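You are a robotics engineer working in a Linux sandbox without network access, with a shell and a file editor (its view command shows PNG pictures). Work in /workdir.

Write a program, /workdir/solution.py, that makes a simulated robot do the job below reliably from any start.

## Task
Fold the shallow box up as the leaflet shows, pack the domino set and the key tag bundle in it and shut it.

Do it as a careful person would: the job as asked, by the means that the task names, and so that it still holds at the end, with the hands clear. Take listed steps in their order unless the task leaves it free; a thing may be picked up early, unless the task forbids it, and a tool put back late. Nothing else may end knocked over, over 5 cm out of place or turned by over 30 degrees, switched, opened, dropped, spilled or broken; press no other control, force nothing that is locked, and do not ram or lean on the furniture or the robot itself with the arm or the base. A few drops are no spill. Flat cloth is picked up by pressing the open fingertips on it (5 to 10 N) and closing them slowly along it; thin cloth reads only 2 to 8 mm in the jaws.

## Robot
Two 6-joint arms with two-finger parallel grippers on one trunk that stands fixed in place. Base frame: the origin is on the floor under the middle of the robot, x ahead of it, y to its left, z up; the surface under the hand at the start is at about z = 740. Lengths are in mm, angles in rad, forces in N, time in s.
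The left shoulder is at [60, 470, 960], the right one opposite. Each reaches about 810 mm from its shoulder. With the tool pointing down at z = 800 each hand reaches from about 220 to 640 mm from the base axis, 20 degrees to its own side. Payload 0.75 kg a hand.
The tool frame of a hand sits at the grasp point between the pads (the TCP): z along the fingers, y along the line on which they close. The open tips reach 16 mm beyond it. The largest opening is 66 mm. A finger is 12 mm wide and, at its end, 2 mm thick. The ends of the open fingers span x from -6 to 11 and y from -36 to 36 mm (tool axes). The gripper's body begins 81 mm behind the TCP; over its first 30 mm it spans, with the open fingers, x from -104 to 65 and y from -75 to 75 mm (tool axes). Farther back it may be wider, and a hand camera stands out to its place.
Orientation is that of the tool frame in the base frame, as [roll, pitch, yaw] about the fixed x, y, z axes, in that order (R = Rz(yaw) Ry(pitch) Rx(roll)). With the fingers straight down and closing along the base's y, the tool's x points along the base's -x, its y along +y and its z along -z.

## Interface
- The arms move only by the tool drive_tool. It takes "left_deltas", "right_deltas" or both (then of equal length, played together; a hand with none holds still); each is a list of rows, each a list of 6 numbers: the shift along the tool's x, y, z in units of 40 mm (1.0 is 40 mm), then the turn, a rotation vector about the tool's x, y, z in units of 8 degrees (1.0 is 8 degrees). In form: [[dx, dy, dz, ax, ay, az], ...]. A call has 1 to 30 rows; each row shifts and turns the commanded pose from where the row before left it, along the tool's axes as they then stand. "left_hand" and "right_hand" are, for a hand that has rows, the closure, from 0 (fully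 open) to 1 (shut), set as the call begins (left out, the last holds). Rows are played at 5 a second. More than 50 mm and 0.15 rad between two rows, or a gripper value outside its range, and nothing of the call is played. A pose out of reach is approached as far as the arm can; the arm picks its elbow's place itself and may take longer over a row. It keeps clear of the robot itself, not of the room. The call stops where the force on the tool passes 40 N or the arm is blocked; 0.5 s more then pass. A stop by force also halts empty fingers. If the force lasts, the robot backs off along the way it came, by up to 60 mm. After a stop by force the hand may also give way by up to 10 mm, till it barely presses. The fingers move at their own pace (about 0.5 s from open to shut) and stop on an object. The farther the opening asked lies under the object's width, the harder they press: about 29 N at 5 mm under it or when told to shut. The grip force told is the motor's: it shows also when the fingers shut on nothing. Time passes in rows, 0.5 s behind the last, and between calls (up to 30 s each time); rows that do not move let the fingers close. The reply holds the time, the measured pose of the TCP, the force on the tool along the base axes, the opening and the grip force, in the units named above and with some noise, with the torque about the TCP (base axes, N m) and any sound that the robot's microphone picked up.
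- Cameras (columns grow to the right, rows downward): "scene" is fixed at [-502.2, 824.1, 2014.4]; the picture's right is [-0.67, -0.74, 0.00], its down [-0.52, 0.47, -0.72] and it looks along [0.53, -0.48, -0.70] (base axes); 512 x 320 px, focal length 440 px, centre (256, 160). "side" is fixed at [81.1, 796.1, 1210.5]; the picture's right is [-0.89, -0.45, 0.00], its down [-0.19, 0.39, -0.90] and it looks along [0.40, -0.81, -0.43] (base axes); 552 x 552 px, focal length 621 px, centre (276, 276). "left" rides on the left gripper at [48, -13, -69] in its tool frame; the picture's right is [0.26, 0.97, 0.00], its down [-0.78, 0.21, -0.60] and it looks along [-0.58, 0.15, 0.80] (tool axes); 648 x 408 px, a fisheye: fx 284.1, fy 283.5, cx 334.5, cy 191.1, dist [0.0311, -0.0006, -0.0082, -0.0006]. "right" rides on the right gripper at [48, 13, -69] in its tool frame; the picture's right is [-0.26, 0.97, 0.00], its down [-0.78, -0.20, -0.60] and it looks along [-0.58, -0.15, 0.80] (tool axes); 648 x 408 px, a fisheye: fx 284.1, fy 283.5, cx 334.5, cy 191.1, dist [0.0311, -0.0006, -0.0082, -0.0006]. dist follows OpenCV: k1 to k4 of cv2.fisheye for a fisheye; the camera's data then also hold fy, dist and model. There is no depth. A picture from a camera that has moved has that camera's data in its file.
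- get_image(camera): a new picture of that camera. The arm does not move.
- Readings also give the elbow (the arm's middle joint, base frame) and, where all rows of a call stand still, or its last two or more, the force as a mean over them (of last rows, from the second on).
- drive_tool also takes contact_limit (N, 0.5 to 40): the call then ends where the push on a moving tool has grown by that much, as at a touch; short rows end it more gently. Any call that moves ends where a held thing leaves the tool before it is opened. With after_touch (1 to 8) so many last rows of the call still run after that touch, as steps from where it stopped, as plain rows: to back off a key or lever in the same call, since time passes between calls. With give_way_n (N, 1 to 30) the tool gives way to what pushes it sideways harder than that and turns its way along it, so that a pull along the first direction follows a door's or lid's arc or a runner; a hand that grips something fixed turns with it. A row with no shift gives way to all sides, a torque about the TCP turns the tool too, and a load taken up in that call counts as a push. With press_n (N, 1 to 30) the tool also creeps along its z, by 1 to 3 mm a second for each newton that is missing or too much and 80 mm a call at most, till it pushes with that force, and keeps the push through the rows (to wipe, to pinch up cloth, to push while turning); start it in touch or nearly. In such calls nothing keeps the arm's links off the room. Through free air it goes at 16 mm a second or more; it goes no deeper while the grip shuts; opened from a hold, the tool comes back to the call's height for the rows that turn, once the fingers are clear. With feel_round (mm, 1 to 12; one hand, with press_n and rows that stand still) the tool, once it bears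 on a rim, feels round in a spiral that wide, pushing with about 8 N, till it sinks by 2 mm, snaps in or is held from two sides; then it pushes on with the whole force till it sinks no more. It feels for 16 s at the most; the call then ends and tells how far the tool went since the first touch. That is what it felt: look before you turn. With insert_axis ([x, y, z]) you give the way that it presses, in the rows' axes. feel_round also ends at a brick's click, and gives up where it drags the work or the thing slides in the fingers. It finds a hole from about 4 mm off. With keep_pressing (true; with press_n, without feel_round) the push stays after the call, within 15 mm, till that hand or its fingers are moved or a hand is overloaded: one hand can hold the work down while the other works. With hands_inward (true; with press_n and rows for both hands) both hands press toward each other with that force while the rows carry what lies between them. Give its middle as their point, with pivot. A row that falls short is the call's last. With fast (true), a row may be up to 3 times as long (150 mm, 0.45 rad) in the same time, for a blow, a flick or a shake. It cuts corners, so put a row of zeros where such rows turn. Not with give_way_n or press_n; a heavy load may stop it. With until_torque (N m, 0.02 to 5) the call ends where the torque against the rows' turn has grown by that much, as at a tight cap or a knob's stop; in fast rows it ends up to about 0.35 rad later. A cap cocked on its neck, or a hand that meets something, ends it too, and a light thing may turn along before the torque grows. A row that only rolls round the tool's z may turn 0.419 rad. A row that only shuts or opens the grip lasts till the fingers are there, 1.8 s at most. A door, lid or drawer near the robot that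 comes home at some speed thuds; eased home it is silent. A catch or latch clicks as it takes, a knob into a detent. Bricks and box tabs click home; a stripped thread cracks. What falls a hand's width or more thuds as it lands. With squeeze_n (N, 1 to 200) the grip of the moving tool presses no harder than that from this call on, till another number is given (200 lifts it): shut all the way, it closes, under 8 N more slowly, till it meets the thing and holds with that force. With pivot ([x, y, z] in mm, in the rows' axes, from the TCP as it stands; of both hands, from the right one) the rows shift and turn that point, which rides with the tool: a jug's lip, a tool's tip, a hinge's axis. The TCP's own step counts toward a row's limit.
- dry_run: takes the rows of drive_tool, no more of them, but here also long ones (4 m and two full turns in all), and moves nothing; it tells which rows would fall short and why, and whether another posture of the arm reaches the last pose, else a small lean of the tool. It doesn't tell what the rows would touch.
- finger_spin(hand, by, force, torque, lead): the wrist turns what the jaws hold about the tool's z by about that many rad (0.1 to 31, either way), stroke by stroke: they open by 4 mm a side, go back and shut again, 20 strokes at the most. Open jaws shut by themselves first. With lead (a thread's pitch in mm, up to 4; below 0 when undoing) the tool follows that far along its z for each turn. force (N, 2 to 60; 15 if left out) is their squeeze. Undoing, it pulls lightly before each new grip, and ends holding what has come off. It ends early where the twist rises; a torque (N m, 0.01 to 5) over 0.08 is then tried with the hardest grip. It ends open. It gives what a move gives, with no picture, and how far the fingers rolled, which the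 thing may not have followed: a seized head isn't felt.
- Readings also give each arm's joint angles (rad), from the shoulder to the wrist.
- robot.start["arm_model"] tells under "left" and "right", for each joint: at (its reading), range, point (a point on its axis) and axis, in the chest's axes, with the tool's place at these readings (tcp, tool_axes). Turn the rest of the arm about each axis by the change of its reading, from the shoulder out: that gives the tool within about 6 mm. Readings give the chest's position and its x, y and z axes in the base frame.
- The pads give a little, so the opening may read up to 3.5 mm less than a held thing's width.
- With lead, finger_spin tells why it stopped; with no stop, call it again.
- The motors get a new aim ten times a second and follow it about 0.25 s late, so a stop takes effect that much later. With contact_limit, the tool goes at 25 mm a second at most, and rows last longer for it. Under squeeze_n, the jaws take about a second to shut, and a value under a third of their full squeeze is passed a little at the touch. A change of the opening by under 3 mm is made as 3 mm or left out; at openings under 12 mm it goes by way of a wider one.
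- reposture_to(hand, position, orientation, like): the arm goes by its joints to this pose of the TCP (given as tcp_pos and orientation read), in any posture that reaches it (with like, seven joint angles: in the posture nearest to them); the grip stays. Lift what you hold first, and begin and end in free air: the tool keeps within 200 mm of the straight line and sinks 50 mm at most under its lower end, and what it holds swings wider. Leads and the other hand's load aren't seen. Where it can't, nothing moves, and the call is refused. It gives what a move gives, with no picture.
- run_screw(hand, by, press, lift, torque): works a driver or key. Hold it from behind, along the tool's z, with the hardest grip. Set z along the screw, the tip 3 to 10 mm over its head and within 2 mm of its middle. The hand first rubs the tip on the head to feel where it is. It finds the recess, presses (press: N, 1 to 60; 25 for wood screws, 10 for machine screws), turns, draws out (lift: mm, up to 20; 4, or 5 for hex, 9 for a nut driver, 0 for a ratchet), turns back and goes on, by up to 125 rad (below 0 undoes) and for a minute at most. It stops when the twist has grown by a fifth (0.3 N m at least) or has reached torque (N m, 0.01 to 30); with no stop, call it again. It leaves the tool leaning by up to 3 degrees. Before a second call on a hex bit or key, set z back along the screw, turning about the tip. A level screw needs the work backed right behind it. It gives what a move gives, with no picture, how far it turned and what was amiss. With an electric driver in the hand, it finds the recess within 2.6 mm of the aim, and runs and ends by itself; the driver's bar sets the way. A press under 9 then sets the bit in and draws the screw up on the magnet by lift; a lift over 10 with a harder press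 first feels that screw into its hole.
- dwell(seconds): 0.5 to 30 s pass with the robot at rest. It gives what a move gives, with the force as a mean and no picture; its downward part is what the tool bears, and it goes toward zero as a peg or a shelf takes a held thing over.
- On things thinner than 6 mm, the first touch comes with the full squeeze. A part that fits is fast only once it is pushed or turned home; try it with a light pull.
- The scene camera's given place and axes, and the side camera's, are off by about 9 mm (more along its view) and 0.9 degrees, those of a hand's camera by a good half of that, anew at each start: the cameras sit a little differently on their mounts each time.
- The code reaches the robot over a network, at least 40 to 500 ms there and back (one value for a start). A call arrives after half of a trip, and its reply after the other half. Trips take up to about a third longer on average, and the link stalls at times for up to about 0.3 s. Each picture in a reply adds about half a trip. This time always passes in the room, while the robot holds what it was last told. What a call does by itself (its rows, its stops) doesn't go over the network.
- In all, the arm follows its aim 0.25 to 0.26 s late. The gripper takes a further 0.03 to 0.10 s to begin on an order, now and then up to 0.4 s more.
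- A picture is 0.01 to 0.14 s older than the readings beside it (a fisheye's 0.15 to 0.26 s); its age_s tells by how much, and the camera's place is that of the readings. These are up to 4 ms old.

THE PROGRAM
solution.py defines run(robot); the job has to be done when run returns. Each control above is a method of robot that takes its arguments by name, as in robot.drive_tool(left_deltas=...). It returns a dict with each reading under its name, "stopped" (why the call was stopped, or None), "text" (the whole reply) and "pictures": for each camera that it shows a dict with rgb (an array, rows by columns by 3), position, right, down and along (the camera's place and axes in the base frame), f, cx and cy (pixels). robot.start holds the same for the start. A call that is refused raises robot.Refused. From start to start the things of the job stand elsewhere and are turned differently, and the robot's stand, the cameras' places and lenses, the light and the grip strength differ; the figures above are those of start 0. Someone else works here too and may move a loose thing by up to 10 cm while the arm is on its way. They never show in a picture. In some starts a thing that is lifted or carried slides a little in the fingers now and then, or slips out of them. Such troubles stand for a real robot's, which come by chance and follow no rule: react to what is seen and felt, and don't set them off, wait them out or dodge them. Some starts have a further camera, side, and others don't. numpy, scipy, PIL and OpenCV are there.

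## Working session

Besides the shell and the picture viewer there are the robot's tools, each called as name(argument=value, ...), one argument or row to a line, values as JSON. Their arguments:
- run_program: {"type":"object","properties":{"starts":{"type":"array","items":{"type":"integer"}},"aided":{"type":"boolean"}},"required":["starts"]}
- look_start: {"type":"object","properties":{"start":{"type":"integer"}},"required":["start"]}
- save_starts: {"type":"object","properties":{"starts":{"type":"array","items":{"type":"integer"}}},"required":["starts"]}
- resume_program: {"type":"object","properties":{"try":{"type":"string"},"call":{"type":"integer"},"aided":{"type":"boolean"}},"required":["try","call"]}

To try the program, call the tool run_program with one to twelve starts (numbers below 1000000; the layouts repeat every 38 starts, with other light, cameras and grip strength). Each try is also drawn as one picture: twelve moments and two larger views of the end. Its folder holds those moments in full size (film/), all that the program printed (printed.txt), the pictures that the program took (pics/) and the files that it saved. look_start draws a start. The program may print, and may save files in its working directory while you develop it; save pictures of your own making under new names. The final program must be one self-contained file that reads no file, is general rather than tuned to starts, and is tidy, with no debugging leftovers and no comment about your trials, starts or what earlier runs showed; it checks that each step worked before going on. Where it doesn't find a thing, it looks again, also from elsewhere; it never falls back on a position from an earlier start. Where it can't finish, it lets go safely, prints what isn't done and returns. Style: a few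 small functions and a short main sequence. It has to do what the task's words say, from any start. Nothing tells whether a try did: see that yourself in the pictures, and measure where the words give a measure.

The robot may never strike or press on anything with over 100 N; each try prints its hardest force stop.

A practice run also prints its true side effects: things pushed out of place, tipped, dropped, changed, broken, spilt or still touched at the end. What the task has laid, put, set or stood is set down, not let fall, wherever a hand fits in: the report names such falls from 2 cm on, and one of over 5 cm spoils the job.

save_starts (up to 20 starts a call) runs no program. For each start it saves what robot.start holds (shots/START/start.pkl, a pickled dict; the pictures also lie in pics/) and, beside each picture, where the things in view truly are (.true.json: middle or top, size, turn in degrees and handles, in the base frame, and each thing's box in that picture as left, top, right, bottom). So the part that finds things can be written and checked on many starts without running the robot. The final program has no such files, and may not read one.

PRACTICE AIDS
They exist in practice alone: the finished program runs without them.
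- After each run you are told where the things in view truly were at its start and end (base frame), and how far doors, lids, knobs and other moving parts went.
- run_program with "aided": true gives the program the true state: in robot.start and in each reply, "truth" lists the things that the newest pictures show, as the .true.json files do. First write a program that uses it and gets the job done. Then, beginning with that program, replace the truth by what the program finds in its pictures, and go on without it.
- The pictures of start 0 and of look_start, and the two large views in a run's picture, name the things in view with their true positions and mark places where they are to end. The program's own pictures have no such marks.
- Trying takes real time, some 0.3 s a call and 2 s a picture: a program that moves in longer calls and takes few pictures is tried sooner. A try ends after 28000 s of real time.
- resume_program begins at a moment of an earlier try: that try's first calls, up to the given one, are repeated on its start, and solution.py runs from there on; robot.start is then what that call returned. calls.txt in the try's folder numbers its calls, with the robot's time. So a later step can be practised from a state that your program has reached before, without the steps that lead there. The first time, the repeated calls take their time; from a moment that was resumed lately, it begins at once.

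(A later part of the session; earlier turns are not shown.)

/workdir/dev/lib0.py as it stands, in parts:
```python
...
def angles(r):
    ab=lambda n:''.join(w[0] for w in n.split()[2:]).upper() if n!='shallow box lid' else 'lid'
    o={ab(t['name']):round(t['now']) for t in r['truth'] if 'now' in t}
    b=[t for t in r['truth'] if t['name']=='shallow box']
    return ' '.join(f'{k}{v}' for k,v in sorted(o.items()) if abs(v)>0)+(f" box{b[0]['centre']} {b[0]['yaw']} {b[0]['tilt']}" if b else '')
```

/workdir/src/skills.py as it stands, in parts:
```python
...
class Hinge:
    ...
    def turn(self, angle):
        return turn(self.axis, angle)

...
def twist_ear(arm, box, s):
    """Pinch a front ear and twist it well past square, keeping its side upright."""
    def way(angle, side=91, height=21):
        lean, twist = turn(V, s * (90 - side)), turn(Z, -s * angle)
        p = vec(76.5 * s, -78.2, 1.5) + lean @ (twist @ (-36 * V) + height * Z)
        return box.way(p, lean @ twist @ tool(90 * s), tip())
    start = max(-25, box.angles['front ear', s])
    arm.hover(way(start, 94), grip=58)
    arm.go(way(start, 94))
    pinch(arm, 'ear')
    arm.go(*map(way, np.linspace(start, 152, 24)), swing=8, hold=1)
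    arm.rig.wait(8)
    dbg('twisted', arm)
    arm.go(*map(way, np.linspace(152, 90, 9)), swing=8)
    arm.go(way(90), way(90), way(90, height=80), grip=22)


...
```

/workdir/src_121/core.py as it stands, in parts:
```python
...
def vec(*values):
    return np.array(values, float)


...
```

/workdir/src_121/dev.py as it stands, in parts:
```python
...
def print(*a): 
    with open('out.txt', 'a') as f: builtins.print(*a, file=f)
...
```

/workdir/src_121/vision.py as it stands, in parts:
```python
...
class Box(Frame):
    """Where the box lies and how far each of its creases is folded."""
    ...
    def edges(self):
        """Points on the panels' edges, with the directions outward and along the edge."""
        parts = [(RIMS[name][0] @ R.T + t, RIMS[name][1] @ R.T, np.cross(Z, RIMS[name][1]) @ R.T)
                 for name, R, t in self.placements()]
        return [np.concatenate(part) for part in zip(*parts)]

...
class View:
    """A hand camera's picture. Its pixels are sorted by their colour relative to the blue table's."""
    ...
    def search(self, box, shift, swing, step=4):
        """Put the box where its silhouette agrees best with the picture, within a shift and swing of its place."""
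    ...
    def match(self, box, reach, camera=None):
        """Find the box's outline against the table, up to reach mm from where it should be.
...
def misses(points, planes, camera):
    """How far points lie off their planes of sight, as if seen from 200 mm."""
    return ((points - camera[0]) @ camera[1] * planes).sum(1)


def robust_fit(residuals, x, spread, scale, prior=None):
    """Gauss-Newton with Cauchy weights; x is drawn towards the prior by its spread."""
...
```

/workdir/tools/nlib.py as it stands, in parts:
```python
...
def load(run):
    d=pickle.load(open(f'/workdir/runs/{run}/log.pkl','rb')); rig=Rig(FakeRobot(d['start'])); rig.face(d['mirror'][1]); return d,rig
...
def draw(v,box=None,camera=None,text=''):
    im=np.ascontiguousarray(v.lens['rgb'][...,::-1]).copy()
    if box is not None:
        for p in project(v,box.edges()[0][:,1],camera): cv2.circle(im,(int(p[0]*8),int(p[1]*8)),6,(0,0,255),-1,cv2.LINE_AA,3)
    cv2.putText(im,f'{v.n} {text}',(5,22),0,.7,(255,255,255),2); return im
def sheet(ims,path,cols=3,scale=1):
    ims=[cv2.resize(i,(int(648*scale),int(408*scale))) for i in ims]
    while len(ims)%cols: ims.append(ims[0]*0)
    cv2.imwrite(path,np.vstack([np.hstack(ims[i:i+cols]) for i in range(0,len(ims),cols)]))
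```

```bash
cd /workdir && cat > /tmp/c1.py <<'E'
import glob, cv2, numpy as np
np.set_printoptions(precision=2, suppress=True, linewidth=200)
im = cv2.imread('runs/121_start6094/pics/008_right.png')[..., ::-1].astype(np.float32)
im = cv2.GaussianBlur(im, (0,0), 2) + 4
def f(p):
    l = np.log(p); return np.array([l[0]-l[1], l[1]-l[2], l.max()])
for n, (x, y) in dict(t1=(400,20), t2=(130,120), t3=(560,180), t4=(220,130), t5=(120,210), card=(420,120), card2=(300,100), dom=(168,175), red=(595,90), finger=(450,260), finger2=(250,220), wall=(60,260), floor=(100,30), wood=(130,45)).items():
    print(n, im[y,x].round(), f(im[y,x]), round(float(np.log(im[y,x,2]/im[y,x,0])),2))
# distribution over all starts' first pictures
rows=[]
for d in sorted(glob.glob('runs/1[0-2]*_start*'))+sorted(glob.glob('shots/*')):
    for cam in ('left','right'):
        fs = glob.glob(d+f'/pics/000_{cam}.png')
        if not fs: continue
        im = cv2.GaussianBlur(cv2.imread(fs[0])[..., ::-1].astype(np.float32), (0,0), 0.8)+4
        b = np.log(im[...,2]/im[...,0])[im.max(2)>70]
        rows.append((np.percentile(b, 98), d.split('_start')[-1], cam, (b>0.2).sum()))
rows = sorted(set(rows))
print(len(rows)); print([(round(float(r[0]),2), r[1], r[2], int(r[3])) for r in rows[:14]]); print(np.percentile([r[0] for r in rows],[0,5,25,50,75,95,100]))
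E
python /tmp/c1.py; cat runs/121_start6102/calls.txt | wc -l; ls runs/121_start6102/pics | grep png | sort -n | tail -12 | tr '\n' ' '; cat tools/offline.py | head -40
```

```text
t1 [145. 148. 147.] [-0.02  0.01  4.99] 0.01
t2 [116. 125. 130.] [-0.08 -0.03  4.86] 0.11
t3 [120. 135. 143.] [-0.12 -0.06  4.96] 0.17
t4 [131. 142. 148.] [-0.08 -0.04  5.  ] 0.12
t5 [ 96. 107. 114.] [-0.1  -0.06  4.73] 0.17
card [239. 180. 119.] [0.29 0.41 5.48] -0.7
card2 [217. 162. 106.] [0.29 0.42 5.38] -0.71
dom [244. 185. 100.] [0.28 0.61 5.5 ] -0.89
red [207.  63.  46.] [1.19 0.31 5.33] -1.5
finger [73. 62. 53.] [0.17 0.17 4.29] -0.33
finger2 [43. 36. 30.] [0.17 0.21 3.77] -0.38
wall [147. 109.  74.] [0.3  0.4  4.99] -0.69
floor [53. 44. 38.] [0.19 0.15 3.97] -0.34
wood [182. 142. 101.] [0.25 0.33 5.2 ] -0.58
269
[(0.19, '6094', 'right', 1849), (0.25, 'shots/16', 'left', 24803), (0.26, '5372', 'left', 23872), (0.31, '6094', 'left', 40103), (0.32, 'shots/12', 'right', 49909), (0.33, 'shots/27', 'right', 28194), (0.33, '27', 'right', 28194), (0.33, '3106', 'left', 51475), (0.33, '6096', 'right', 10327), (0.33, '3930', 'right', 10221), (0.33, '5333', 'right', 14006), (0.34, '1014', 'right', 44900), (0.34, 'shots/28', 'right', 41275), (0.34, '28', 'right', 41277)]
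[0.19 0.34 0.39 0.44 0.48 0.55 0.57]
1985
1658_left.png 1733_left.png 1742_left.png 1757_left.png 1832_left.png 1841_left.png 1856_left.png 1929_left.png 1938_left.png 1973_left.png 1988_left.png 2059_left.png # kinematic dry run of the steps: reach, joint limits, plate, hands, sink of jumps
exec(open('/workdir/tools/nlib.py').read())
from scipy.spatial import cKDTree
_n=np.linspace(0,1,7); _G=np.array([(a,b,c) for a in _n for b in _n for c in _n if (a in(0,1))+(b in(0,1))+(c in(0,1))>=1])
def _box(*r): r=np.array(r,float); return r[:,0]+_G*(r[:,1]-r[:,0])
def hull(arm,w):
    f=_G[:,2:]; fin=_box((-6,11),(0,2),(16,16))*f+(1-f)*_box((-22,23),(0,33),(-64,-64)); fin=np.r_[fin,_box((-20,20),(0,33),(-83,-64))[::3]]+[0,w/2,0]
    return dict(fin=np.r_[fin,fin*[1,-1,1]],rail=np.r_[_box((-20,16),(-75,0),(-100,-81)),_box((-20,16),(0,75),(-100,-81))],d405=_box((-107,-30),(-21,21),(-123,-95)),fish=_box((25,63),vec(-10,10)-13*arm.side,(-90,-62)),motor=_box((-25,30),(-28,28),(-215,-100)))
def body(arm,q):
    t,R,o,_=arm.chain(q); P={k:t+v@R.T for k,v in hull(arm,arm.w).items()}
    P['arm']=np.concatenate([np.linspace(o[2],o[3],25)+d*25 for d in np.r_[np.eye(3),-np.eye(3)]]); return P
WORST={}; TAG=['']; LOW=[]
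def note(k,d,lim,x=''):
    import inspect
    if d<lim:
        fn=[f.function for f in inspect.stack() if f.filename=='prog' and f.function not in('go','jump','command','<listcomp>','plan','press','bear','rise','hover','look_from')][0]
        k=(TAG[0],fn,k)
        if d<WORST.get(k,(1e9,))[0]: WORST[k]=(round(float(d),2 if abs(d)<1 else 0),x)
def check(arm,q,jump=False):
    o=[a for a in arm.rig.arms if a is not arm][0]; P=body(arm,q); Q=body(o,o.q); h=arm.name[0]; arm.q=q
    note(h+' reach',606-np.linalg.norm(np.subtract(*arm.chain(q)[2][[3,0]])),8); note(h+' joint',min((q-LOWEST).min(),(HIGHEST-q).min()),.07,q.round(1))
    if not jump: note(h+' wrist',abs(q[4]),.2)
    for k,X in P.items():
        note(h+' plate',np.maximum(X[:,0]-182,X[:,2]-834).min(),10,k); note(h+' leaflet',(arm.rig.edge+360+.4*(X[:,2]-740)-X[:,0]).min(),0,k)
        if k!='fin': note(h+' table',X[:,2].min()-743,8,k)
        elif jump: note(h+' sink',X[:,2].min()-740,70)
    if np.linalg.norm(P['rail'][0]-Q['rail'][0])<450:
        for k,X in P.items():
            T=cKDTree(X)
            for k2,Y in Q.items(): note('hands',T.query(Y,distance_upper_bound=30)[0].min(),15,k+'-'+k2)
_cmd,_jump,_go=Arm.command,Arm.jump,Arm.go
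def command(s,point,R,push):
    r=_cmd(s,point,R,push); s.k=getattr(s,'k',0)+1; q=s.solve(point-R@s.at,R)
    if s.k%2: check(s,q)
    qc=s.aim+s.sag(q)+s.slack*FRICTION; note(s.name[0]+' cmdjoint',min((qc-LOWEST).min(),(HIGHEST-qc).min()),.05,qc.round(1)); note(s.name[0]+' cmdreach',qc[2]-ELBOW_BEND,.2)
    s.q=q; return r
def jump(s,way):
    q0=s.q; _jump(s,way); q1=s.aim
    for f in np.linspace(0,1,9): check(s,q0+f*(q1-q0),True)
def go(s,*w,grip=None,**k):
```

```bash
cd /workdir && python - <<'E'
import cv2, numpy as np
ims=[cv2.imread(f'runs/121_start6096/pics/{n}_right.png') for n in ('086','091','112','117','139','143')]
for i,n in zip(ims,('086','091','112','117','139','143')): cv2.putText(i,n,(10,30),0,1,(0,255,0),2)
cv2.imwrite('v/a.png', np.vstack([np.hstack(ims[i:i+2]) for i in (0,2,4)]))
E
```

```text
(no output)
```

View /workdir/v/a.png

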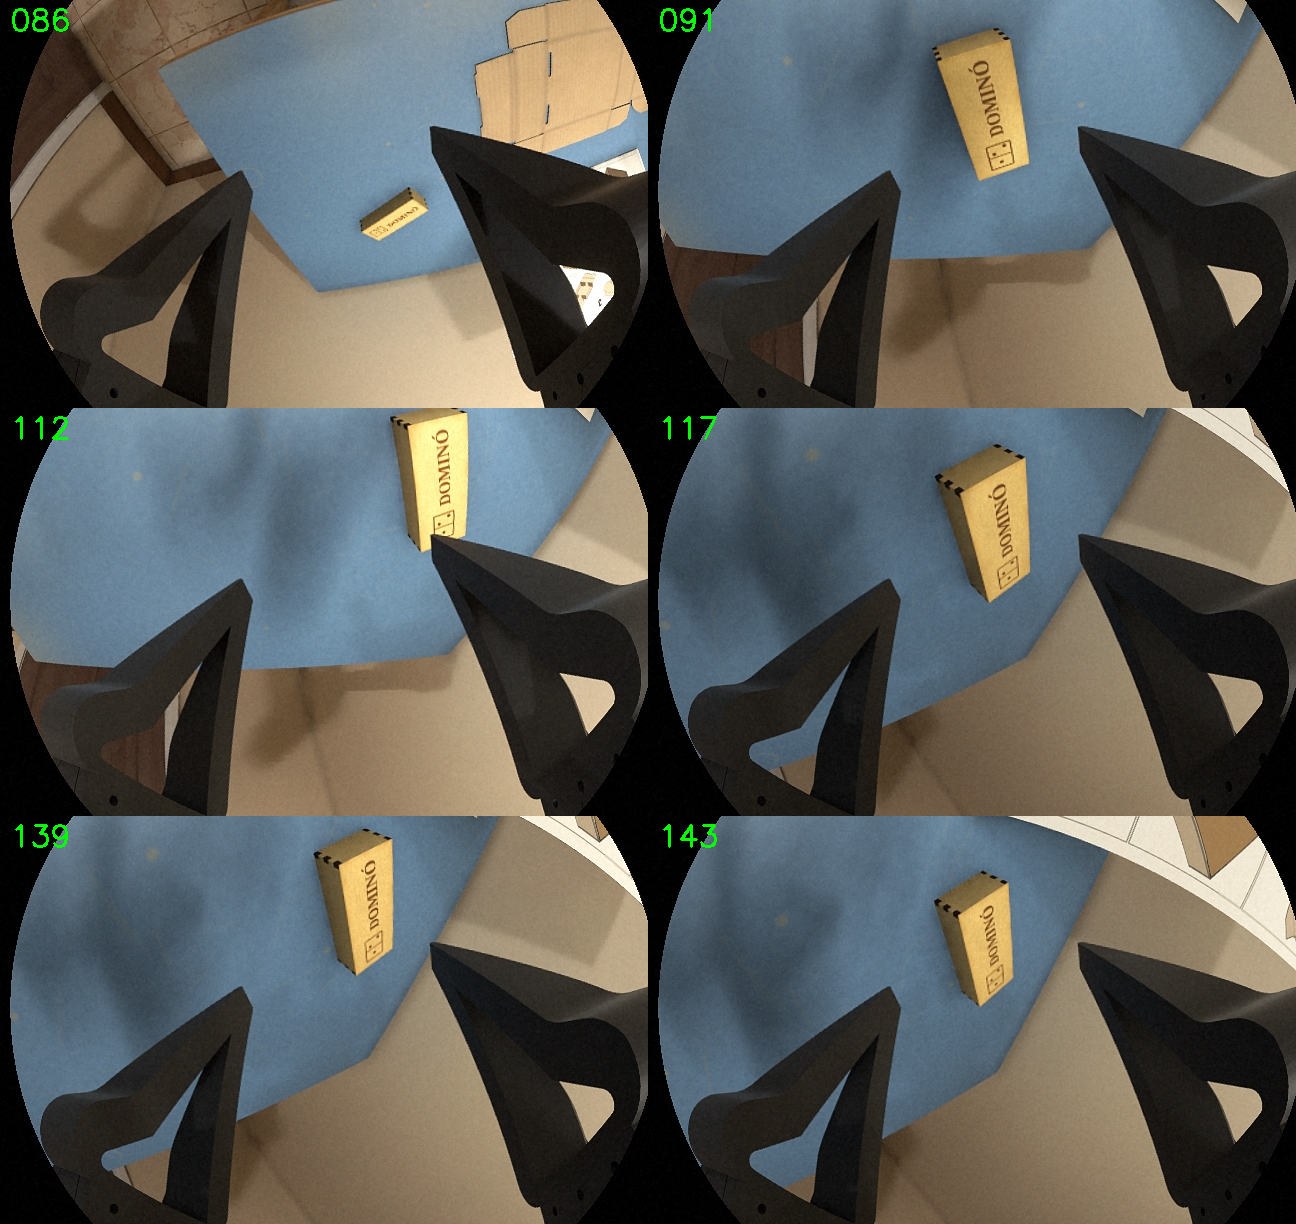

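```bash
cd /workdir && ls runs/121_start6102/pics | grep png | sort -n | tr '\n' ' '; python - <<'E'
import cv2, numpy as np, glob
fs=sorted(glob.glob('runs/121_start6102/pics/*.png'), key=lambda f:int(f.split('/')[-1].split('_')[0]))
ns=('867','876','892','968','1938','2059')
ims=[cv2.imread(f'runs/121_start6102/pics/{n}_left.png') for n in ns]
for i,n in zip(ims,ns): cv2.putText(i,n,(10,30),0,1,(0,255,0),2)
cv2.imwrite('v/a.png', np.vstack([np.hstack(ims[i:i+2]) for i in (0,2,4)]))
E
cat runs/121_start6102/pics/867_left.json | head -c 900; echo; sed -n 255,330p src/skills.py
```

```text
000_left.png 000_right.png 000_scene.png 000_side.png 008_right.png 013_right.png 017_right.png 020_right.png 024_right.png 028_right.png 031_right.png 035_right.png 038_right.png 042_right.png 045_left.png 049_left.png 052_left.png 056_left.png 060_left.png 063_left.png 067_left.png 070_left.png 074_left.png 079_right.png 084_right.png 123_right.png 129_left.png 133_left.png 172_right.png 210_right.png 247_right.png 251_right.png 291_right.png 295_right.png 333_right.png 337_right.png 363_right.png 367_right.png 381_right.png 385_right.png 399_right.png 403_right.png 418_right.png 423_left.png 459_left.png 481_left.png 500_left.png 505_left.png 524_left.png 528_left.png 566_left.png 570_left.png 607_left.png 611_left.png 644_left.png 649_right.png 670_right.png 697_right.png 702_right.png 737_right.png 742_left.png 867_left.png 876_left.png 892_left.png 968_left.png 977_left.png 992_left.png 1070_left.png 1079_left.png 1094_left.png 1174_left.png 1183_left.png 1217_left.png 1233_left.png 1312_left.png 1321_left.png 1336_left.png 1412_left.png 1421_left.png 1436_left.png 1511_left.png 1520_left.png 1541_left.png 1557_left.png 1634_left.png 1643_left.png 1658_left.png 1733_left.png 1742_left.png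 1757_left.png 1832_left.png 1841_left.png 1856_left.png 1929_left.png 1938_left.png 1973_left.png 1988_left.png 2059_left.png {"position": [327.5, 71.5, 968.1], "right": [-0.3455, 0.9381, -0.0217], "down": [0.7352, 0.2851, 0.615], "along": [0.5832, 0.1965, -0.7882], "f": 284.1, "cx": 334.5, "cy": 191.1, "fy": 283.5, "dist": [0.0311, -0.0006, -0.0082, -0.0006], "model": "fisheye", "age_s": 0.16}
    """Push a back ear round by its top edge, well past square."""
    hinge, R, at = vec(76.5 * s, 78.2, 49), tool(90, 18, -55), vec(2.5, 0, 2)

    def way(angle, force=0):
        along, ahead = turn(Z, s * angle) @ V, turn(Z, s * (angle + 90)) @ V
        return box.way(hinge + 36 * along - 10 * ahead, R, at, force * ahead)
    arm.hover(way(-66), grip=0, height=110)
    arm.go(way(-66))
    arm.go(*(way(angle, np.clip((angle + 50) / 25, 0, 2)) for angle in range(-56, 165, 10)), way(166, 3), hold=1)
    arm.rig.wait(9)
    dbg('pushed', arm)
    arm.go(*(way(angle, (angle - 90) / 35) for angle in range(150, 80, -15)), way(85))
    arm.rise(120)


# ---------------------------------------------------------------- the lid

BACK = Hinge(0, 81.6, V, 202)      # the back wall and the lid, taken as one flap
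LID = Hinge(0, 81.6, V, 152.8, z=51.7)      # the lid on the upright back wall, shut at 180 degrees


LEANING = 66, 14      # the angles of the back wall and of the lid on it while the wings are folded


def lid_frame(box, wall, lid):
    """Where the lid is with these angles of the back wall's crease and its own."""
    return Frame.through(vec(0, 131.8, CARD / 2), box.world(BACK.point(50.2, wall)), box.pose[2], wall + lid)


def holding_lid(box, wall, lid):
    """The way of a hand that holds the lid from its end, leaning towards the robot for reach."""
    return lid_frame(box, wall, lid).way(box.held, turn(U, -90) @ tool(0, 24), tip())


def holding_flap(box, wall, angle, r=18):
    """The way of a hand that holds the flap at an angle to the lid, which bends a little as it lifts the back wall."""
    flap = CREASES['flap']
    return lid_frame(box, wall, wall / 5).way(flap.point(r, angle), flap.turn(angle - 90) @ tool(), tip())


def lift_by_flap(arm, box, *end):
    """Take the standing flap and move it to these angles of the back wall and of the flap."""
    start = box.opening / 1.15, box.angles['flap']
    arm.hover(holding_flap(box, *start, 90), grip=36, height=90 + 3.5 * box.opening)
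    arm.go(holding_flap(box, *start))
    pinch(arm, 'flap')
    arm.go(*(holding_flap(box, *angles) for angles in np.linspace(start, end, 14)))


def release_flap(arm, box, wall, angle):
    arm.go(*(holding_flap(box, wall, angle, r) for r in (18, 18, 80)), grip=30)


def lift_lid(arm, box):
    """Slide one finger under the lid, lift the lid on it, pinch it across its flap and stand the back wall up."""
    def way(r, angle, outside=1.5):
        R = BACK.turn(max(angle + 10, 45) - 90) @ tool(0, np.interp(angle, (45, 62), (0, 24)))
        p = BACK.point(r, angle, outside)
        return box.way(vec(*p[:2], max(p[2], 5.5)), R, finger(R, V, OPEN))
    start = box.opening
    first = way(262, start, 20)
    arm.hover(first, OPEN, max(90, first.p[2] - TABLE + 30))
    arm.go(first._replace(p=first.p + 10 * Z))
    arm.go(first, way(205, start, 20), step=8)
    dbg('under', arm)
    arm.go(*(way(np.interp(angle, (3, 12, 40), (201, 190, 175)), angle)
             for angle in np.linspace(start + 3, 62, 16)), hold=1)
    dbg('scooped', arm)
    pinch(arm, 'lid')
    box.held[0] = box.local(arm.where())[0]
    arm.go(holding_lid(box, 72, 5), holding_lid(box, 82, 0))
    arm.rig.wait(3)
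    dbg('upright!', arm)
    arm.go(holding_lid(box, *LEANING))
```

View /workdir/v/a.png

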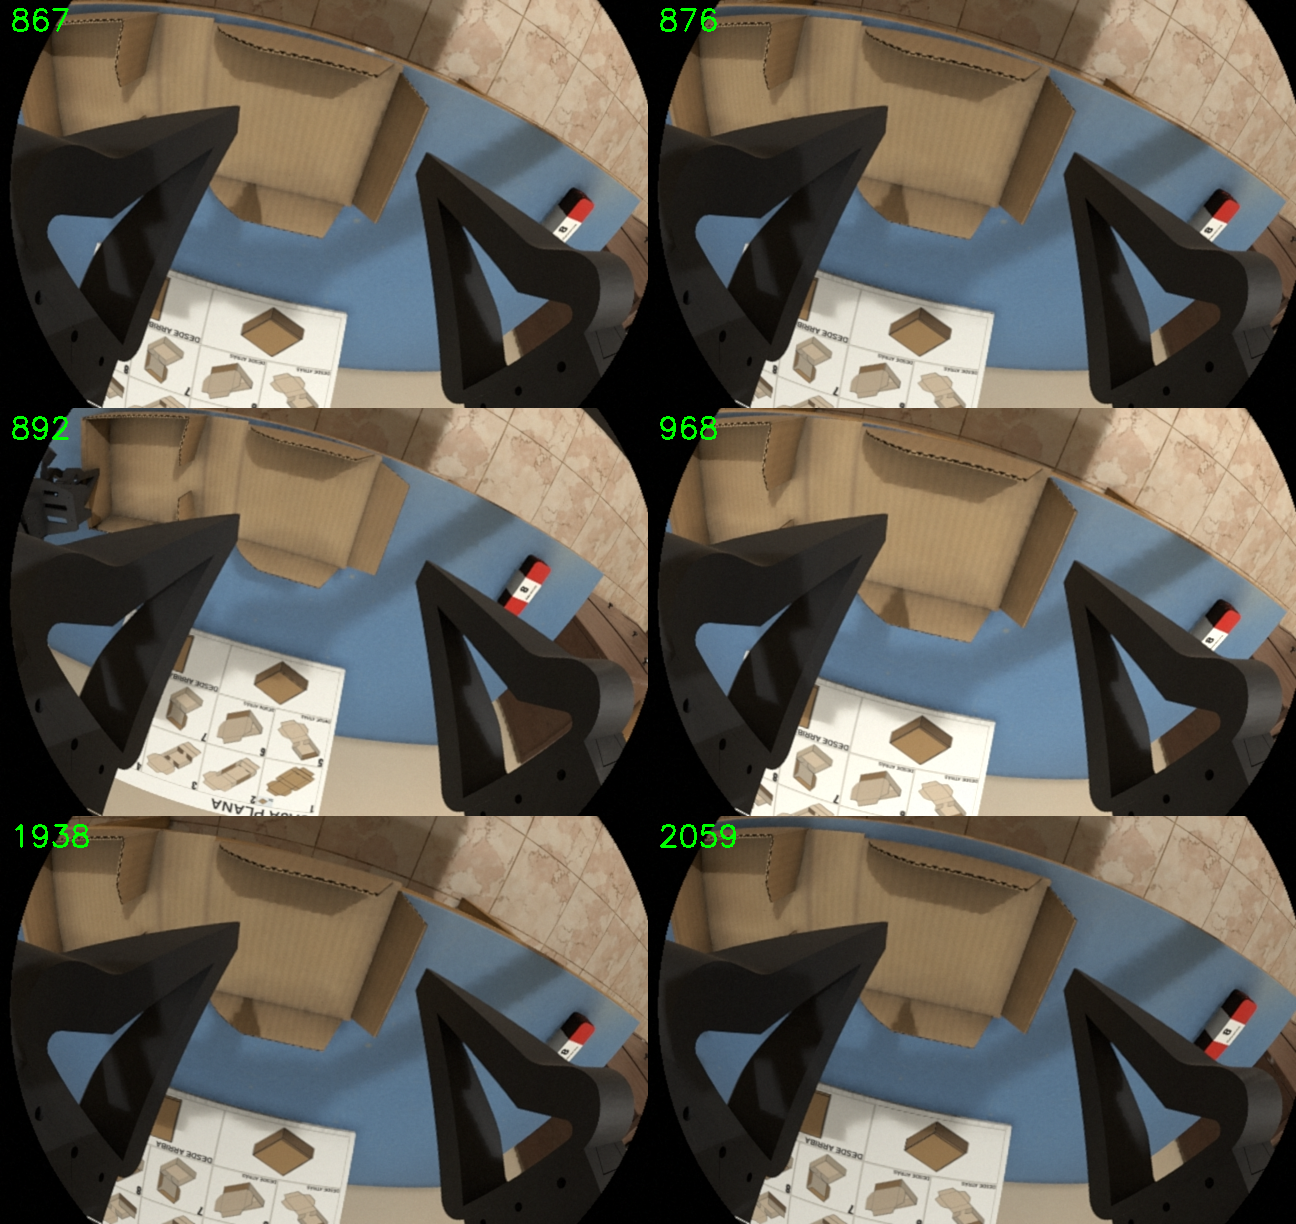

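View /workdir/runs/121_start6102/film.png

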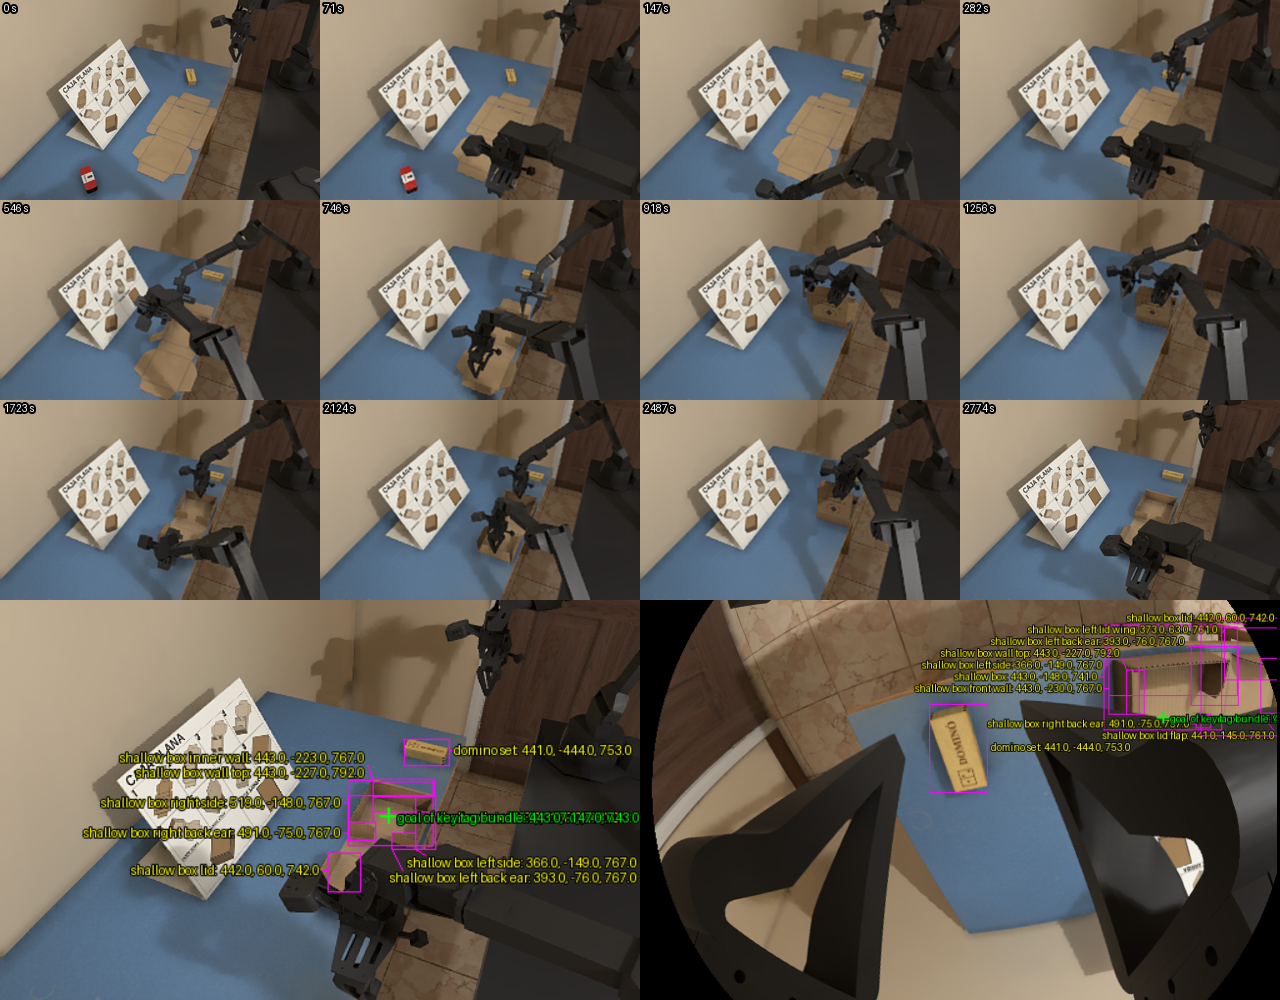

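```bash
cd /workdir && ls runs/121_start6102 runs/121_start6102/film; sed -n 725,850p runs/121_start6102/calls.txt | awk '{printf "%s:%s:%s ", $1,$2,substr($4,1,3)}'; echo; for s in 6081 6093 6099 6104 6109 6114 6087 6106 6111; do echo $s $(wc -l < runs/121_start$s/calls.txt); done; cat runs/119_start5359/out.txt | cut -c1-100; cat tools/nlib.py
```

```text
runs/121_start6102:
calls.txt
film
film.png
pics
printed.txt
solution.py

runs/121_start6102/film:
00_0s.png
01_71s.png
02_147s.png
03_282s.png
04_546s.png
05_746s.png
06_918s.png
07_1256s.png
08_1723s.png
09_2124s.png
10_2487s.png
11_2774s.png
725:932.0:dri 726:932.8:dri 727:933.7:dri 728:934.5:dri 729:935.7:dri 730:936.5:dri 731:937.5:dri 732:938.3:dri 733:939.3:dri 734:940.1:dri 735:941.0:dri 736:941.8:dri 737:942.8:dri 738:943.7:dri 739:944.7:dri 740:945.4:dri 741:946.5:dri 742:957.0:dwe 743:958.0:dri 744:959.0:dri 745:959.8:dri 746:961.0:dri 747:961.7:dri 748:962.9:dri 749:964.5:dri 750:966.1:dri 751:968.2:rep 752:969.4:dri 753:970.2:dri 754:971.4:dri 755:972.1:dri 756:973.2:dri 757:974.0:dri 758:975.2:dri 759:976.0:dri 760:977.1:dri 761:977.9:dri 762:979.1:dri 763:979.9:dri 764:981.0:dri 765:981.8:dri 766:983.0:dri 767:983.7:dri 768:984.9:dri 769:985.7:dri 770:986.9:dri 771:987.6:dri 772:988.8:dri 773:989.6:dri 774:990.8:dri 775:991.5:dri 776:992.5:dri 777:993.3:dri 778:994.3:dri 779:1004.8:dwe 780:1005.6:dri 781:1006.8:dri 782:1007.6:dri 783:1008.7:dri 784:1009.5:dri 785:1010.7:dri 786:1012.3:dri 787:1013.7:dri 788:1016.6:rep 789:1017.6:dri 790:1018.8:dri 791:1020.3:dri 792:1021.1:dri 793:1022.5:dri 794:1023.9:dri 795:1025.5:dri 796:1027.0:dri 797:1032.6:dri 798:1043.2:dwe 799:1045.8:dri 800:1047.3:dri 801:1048.5:dri 802:1049.9:dri 803:1051.1:dri 804:1052.4:rep 805:1053.4:dri 806:1054.4:dwe 807:1054.5:get 808:1056.5:dri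 809:1057.5:dri 810:1059.1:rep 811:1060.5:dri 812:1062.2:rep 813:1063.9:rep 814:1064.8:dri 815:1065.9:dwe 816:1066.0:get 817:1068.1:rep 818:1069.1:dri 819:1070.2:dri 820:1071.8:dri 821:1072.6:dri 822:1073.9:rep 823:1074.9:dri 824:1076.1:dri 825:1077.7:dri 826:1081.0:dri 827:1082.8:dri 828:1084.8:rep 829:1085.8:dri 830:1086.9:dwe 831:1086.9:get 832:1089.5:rep 833:1090.3:dri 834:1091.2:dri 835:1093.8:dri 836:1098.0:dri 837:1099.8:dri 838:1100.9:dri 839:1104.4:dwe 840:1105.2:dri 841:1106.4:dri 842:1107.8:dri 843:1110.2:rep 844:1111.5:dri 845:1112.3:dri 846:1114.3:dri 847:1115.0:dri 848:1116.0:dri 849:1116.8:dri 850:1117.8:dri 
6081 972
6093 1106
6099 960
6104 1256
6109 1183
6114 1128
6087 1232
6106 1258
6111 1239
resume (np.float64(0.0), '116_start5359', 778)
== 17 fold_wings_and_flap 778
783 w28 f0.0 lag 4 r5 h[-1,2,1]  BW69 FW89 IW90 LBE103 LF10 LLW21 LS90 RBE103 RLW28 RS90 WT89 lid9
786 w33 f1.2 lag 3 r4 h[0,3,1]  RLW33
789 w45 f1.4 lag 3 r5 h[-1,3,0]  RLW46
792 w57 f1.7 lag 4 r5 h[-1,4,0]  RLW54
795 w68 f2.0 lag 4 r6 h[-1,3,0]  RLW64
798 w80 f2.3 lag 3 r5 h[0,4,-1]  RLW78
801 w92 f2.6 lag -0 r1 h[0,5,-1]  RLW97
804 w103 f2.6 lag -3 r-2 h[-1,6,0]  RLW112
807 w115 f2.3 lag 2 r-4 h[-3,6,3]  RLW118
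810 w127 f2.5 lag 7 r-7 h[-5,5,6]  RLW120
813 w127 f3.1 lag -4 r3 h[2,8,-1]  RLW151
816 w139 f2.7 lag -9 r6 h[5,9,-1]  RLW156
819 w150 f1.9 lag -4 r4 h[3,8,-1]  RLW160
822 w162 f1.6 lag 1 r3 h[2,8,-1]  RLW162
824 held  RLW164
827 w145 f1.4 lag -6 r5 h[2,9,-1]  RLW158
830 w128 f0.9 lag -3 r4 h[2,7,-2]  RLW139
833 w114 f0.4 lag 1 r4 h[1,6,-3]  RLW118
835 off  RLW98
837 done! l[3,127,177] e[1,3,6] F[-1,1,0] w2 d[-4.9 -5.2 -0.1] 
842 w24 f0.0 lag 0 r0 h[0,0,0]  LFE90
845 w29 f1.2 lag -2 r-4 h[-4,-3,2]  LLW24
848 w42 f1.2 lag 2 r-2 h[-4,-3,2]  LLW30
851 w54 f1.3 lag 5 r-1 h[-3,-3,1]  LLW37
854 w54 f1.8 lag 5 r0 h[-2,-2,1]  
857 w54 f2.2 lag 4 r1 h[-1,-2,0]  LLW39
860 w66 f2.5 lag 6 r1 h[0,-1,-1]  LLW48
863 w66 f3.1 lag 0 r2 h[1,-1,-2]  LLW57
866 w78 f3.1 lag -7 r2 h[-1,-2,-1]  LLW78
869 w91 f2.5 lag -5 r2 h[-2,-1,0]  LLW90
872 w103 f2.1 lag -2 r-0 h[-1,0,2]  LLW100
875 w115 f2.0 lag -2 r-1 h[-1,1,2]  LLW112
878 w127 f1.8 lag -2 r-3 h[0,2,4]  LLW126
881 w140 f1.7 lag -2 r-5 h[0,2,4]  LLW138
884 w152 f1.5 lag -2 r-6 h[1,2,4]  LLW145
887 w164 f1.4 lag 3 r-7 h[5,2,0]  LLW147
890 w164 f1.6 lag 3 r-7 h[5,3,0]  
893 w164 f1.8 lag 0 r-9 h[4,3,0]  
895 held  LLW150
898 w145 f1.4 lag -3 r-6 h[-1,1,4]  LLW142
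901 w128 f0.9 lag -4 r-3 h[-1,1,3]  LLW129
904 w114 f0.4 lag -2 r-2 h[0,0,3]  LLW111
906 off  LLW90
908 done! l[2,124,177] e[1,0,7] F[1,-2,1] w2 d[-4.9 -1.2 -0.1] 
913 clamp r[0,-76,26] e[0,2,0] F[0,0,4] w8  IW92
919 flap l[2,200,189] e[2,0,2] F[-1,1,1] w2  LF2 lid3
922 twisted! l[2,279,24] e[2,1,1] F[-1,1,1] w2 d[-3.9 -0.2 -0.1] LF110 lid-1
931 at [419.3 -95.2 -0.6] back=3 lid=-1 flap=65 w+=100 w-=98 | d[-1 0.4 0.5] LF64
real 847
# offline access to the new program and its logs
import pickle, numpy as np, cv2, sys
src=''.join(open(f'/workdir/src/{n}.py').read() for n in ('core','vision','look','skills','main'))
exec(compile(src,'prog','exec'))
np.set_printoptions(suppress=True, linewidth=220, precision=2)
def dbg(*a,**k): pass
trace=dbg; I=lambda v:str(np.round(v).astype(int).tolist()).replace(' ','')
class FakeRobot:
    class Refused(Exception): pass
    def __init__(s,start): s.start=start
def load(run):
    d=pickle.load(open(f'/workdir/runs/{run}/log.pkl','rb')); rig=Rig(FakeRobot(d['start'])); rig.face(d['mirror'][1]); return d,rig
def views(d,rig):
    out=[]; last=d['start']
    for e in d['log']:
        if e['f']!='get_image': last=e['r']; continue
        if e['cam'] in('left','right'):
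            arm=[a for a in rig.arms if a.name==e['cam']][0]
            v=View(arm,np.delete(last[arm.name+'_joint angles'],2),e['pic']); v.n=e['n']; v.e=e; out.append(v)
    return out
def project(v,P,camera=None):
    (eye,axes),lens=camera or v.camera,v.lens
    x,y,z=np.moveaxis((P-eye)@axes,-1,0); r=np.hypot(x,y)+1e-9; a=np.minimum(np.arctan2(r,z),1.4); s=a*np.polyval([*lens['dist'][::-1],1],a**2)/r
    return np.stack([lens['f']*x*s+lens['cx'],lens['fy']*y*s+lens['cy']],-1)
def draw(v,box=None,camera=None,text=''):
    im=np.ascontiguousarray(v.lens['rgb'][...,::-1]).copy()
    if box is not None:
        for p in project(v,box.edges()[0][:,1],camera): cv2.circle(im,(int(p[0]*8),int(p[1]*8)),6,(0,0,255),-1,cv2.LINE_AA,3)
    cv2.putText(im,f'{v.n} {text}',(5,22),0,.7,(255,255,255),2); return im
def sheet(ims,path,cols=3,scale=1):
    ims=[cv2.resize(i,(int(648*scale),int(408*scale))) for i in ims]
    while len(ims)%cols: ims.append(ims[0]*0)
    cv2.imwrite(path,np.vstack([np.hstack(ims[i:i+cols]) for i in range(0,len(ims),cols)]))
```

```bash
cd /workdir; cat > /tmp/w1.py <<'E'
exec(open('/workdir/tools/nlib.py').read())
import json, glob
class R0:
    def over_table(s,p): return (p[...,0]>360)&(p[...,0]<610)&(abs(p[...,1])<480)
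class A0:
    rig=R0()
def fitpic(run,name,pose,mirror=1):
    j=json.load(open(f'runs/{run}/pics/{name}.json')); j['rgb']=cv2.imread(f'runs/{run}/pics/{name}.png')[...,::-1].copy()
    M=vec(1,mirror,1); eye0=M*j['position']; ax0=M[:,None]*np.array([j['right'],j['down'],j['along']]).T
    a=A0(); a.camera=lambda q:(eye0,ax0); v=View(a,None,j); v.n=name
    best=[]
    for w0 in (65,80,98):
        box=Box(*pose); box.angles.update({'front':90,'top':88,'inner':91,'back':2,'lid':-1,'flap':64,('wing',1):w0,('wing',-1):98})
        for s in(1,-1): box.angles.update({('side',s):90,('front ear',s):90,('back ear',s):102})
        v.search(box,60,8,2); x=np.r_[np.zeros(6),w0,98,64]; prior=x.copy()
        cam=lambda x:(eye0+x[:3],turn(x[3:6])@ax0)
        def res(x):
            box.angles.update({('wing',1):x[6],('wing',-1):x[7],'flap':x[8]}); return misses(box.edges()[0][index],planes,cam(x))
        for reach in (16,10,6,4,3,3):
            index,planes,share=v.match(box,reach,cam(x)); x=robust_fit(res,x,vec(20,20,5,3,3,3,20,10,1),reach/4,prior); r=res(x)
        best.append(((abs(r)<1).sum(),x[6:].round(),draw(v,box,cam(x),str(x[6:].round()))))
    print(run,name,[(int(b[0]),b[1][0],b[1][1]) for b in best]); return max(best,key=lambda b:b[0])[2]
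ims=[fitpic('121_start6102',n+'_left',(443,-148,0)) for n in ('867','968','1070','1174','1929','2059')]
sheet(ims,'v/a.png',2)
E
python /tmp/w1.py
```

```text
121_start6102 867_left [(218, np.float64(72.0), np.float64(98.0)), (217, np.float64(74.0), np.float64(98.0)), (215, np.float64(75.0), np.float64(98.0))]
121_start6102 968_left [(113, np.float64(73.0), np.float64(98.0)), (115, np.float64(74.0), np.float64(98.0)), (112, np.float64(76.0), np.float64(98.0))]
121_start6102 1070_left [(89, np.float64(73.0), np.float64(98.0)), (89, np.float64(74.0), np.float64(98.0)), (89, np.float64(74.0), np.float64(98.0))]
121_start6102 1174_left [(89, np.float64(73.0), np.float64(98.0)), (89, np.float64(74.0), np.float64(98.0)), (90, np.float64(75.0), np.float64(98.0))]
121_start6102 1929_left [(95, np.float64(75.0), np.float64(98.0)), (94, np.float64(77.0), np.float64(98.0)), (94, np.float64(77.0), np.float64(98.0))]
121_start6102 2059_left [(246, np.float64(75.0), np.float64(99.0)), (246, np.float64(76.0), np.float64(99.0)), (247, np.float64(77.0), np.float64(99.0))]
```

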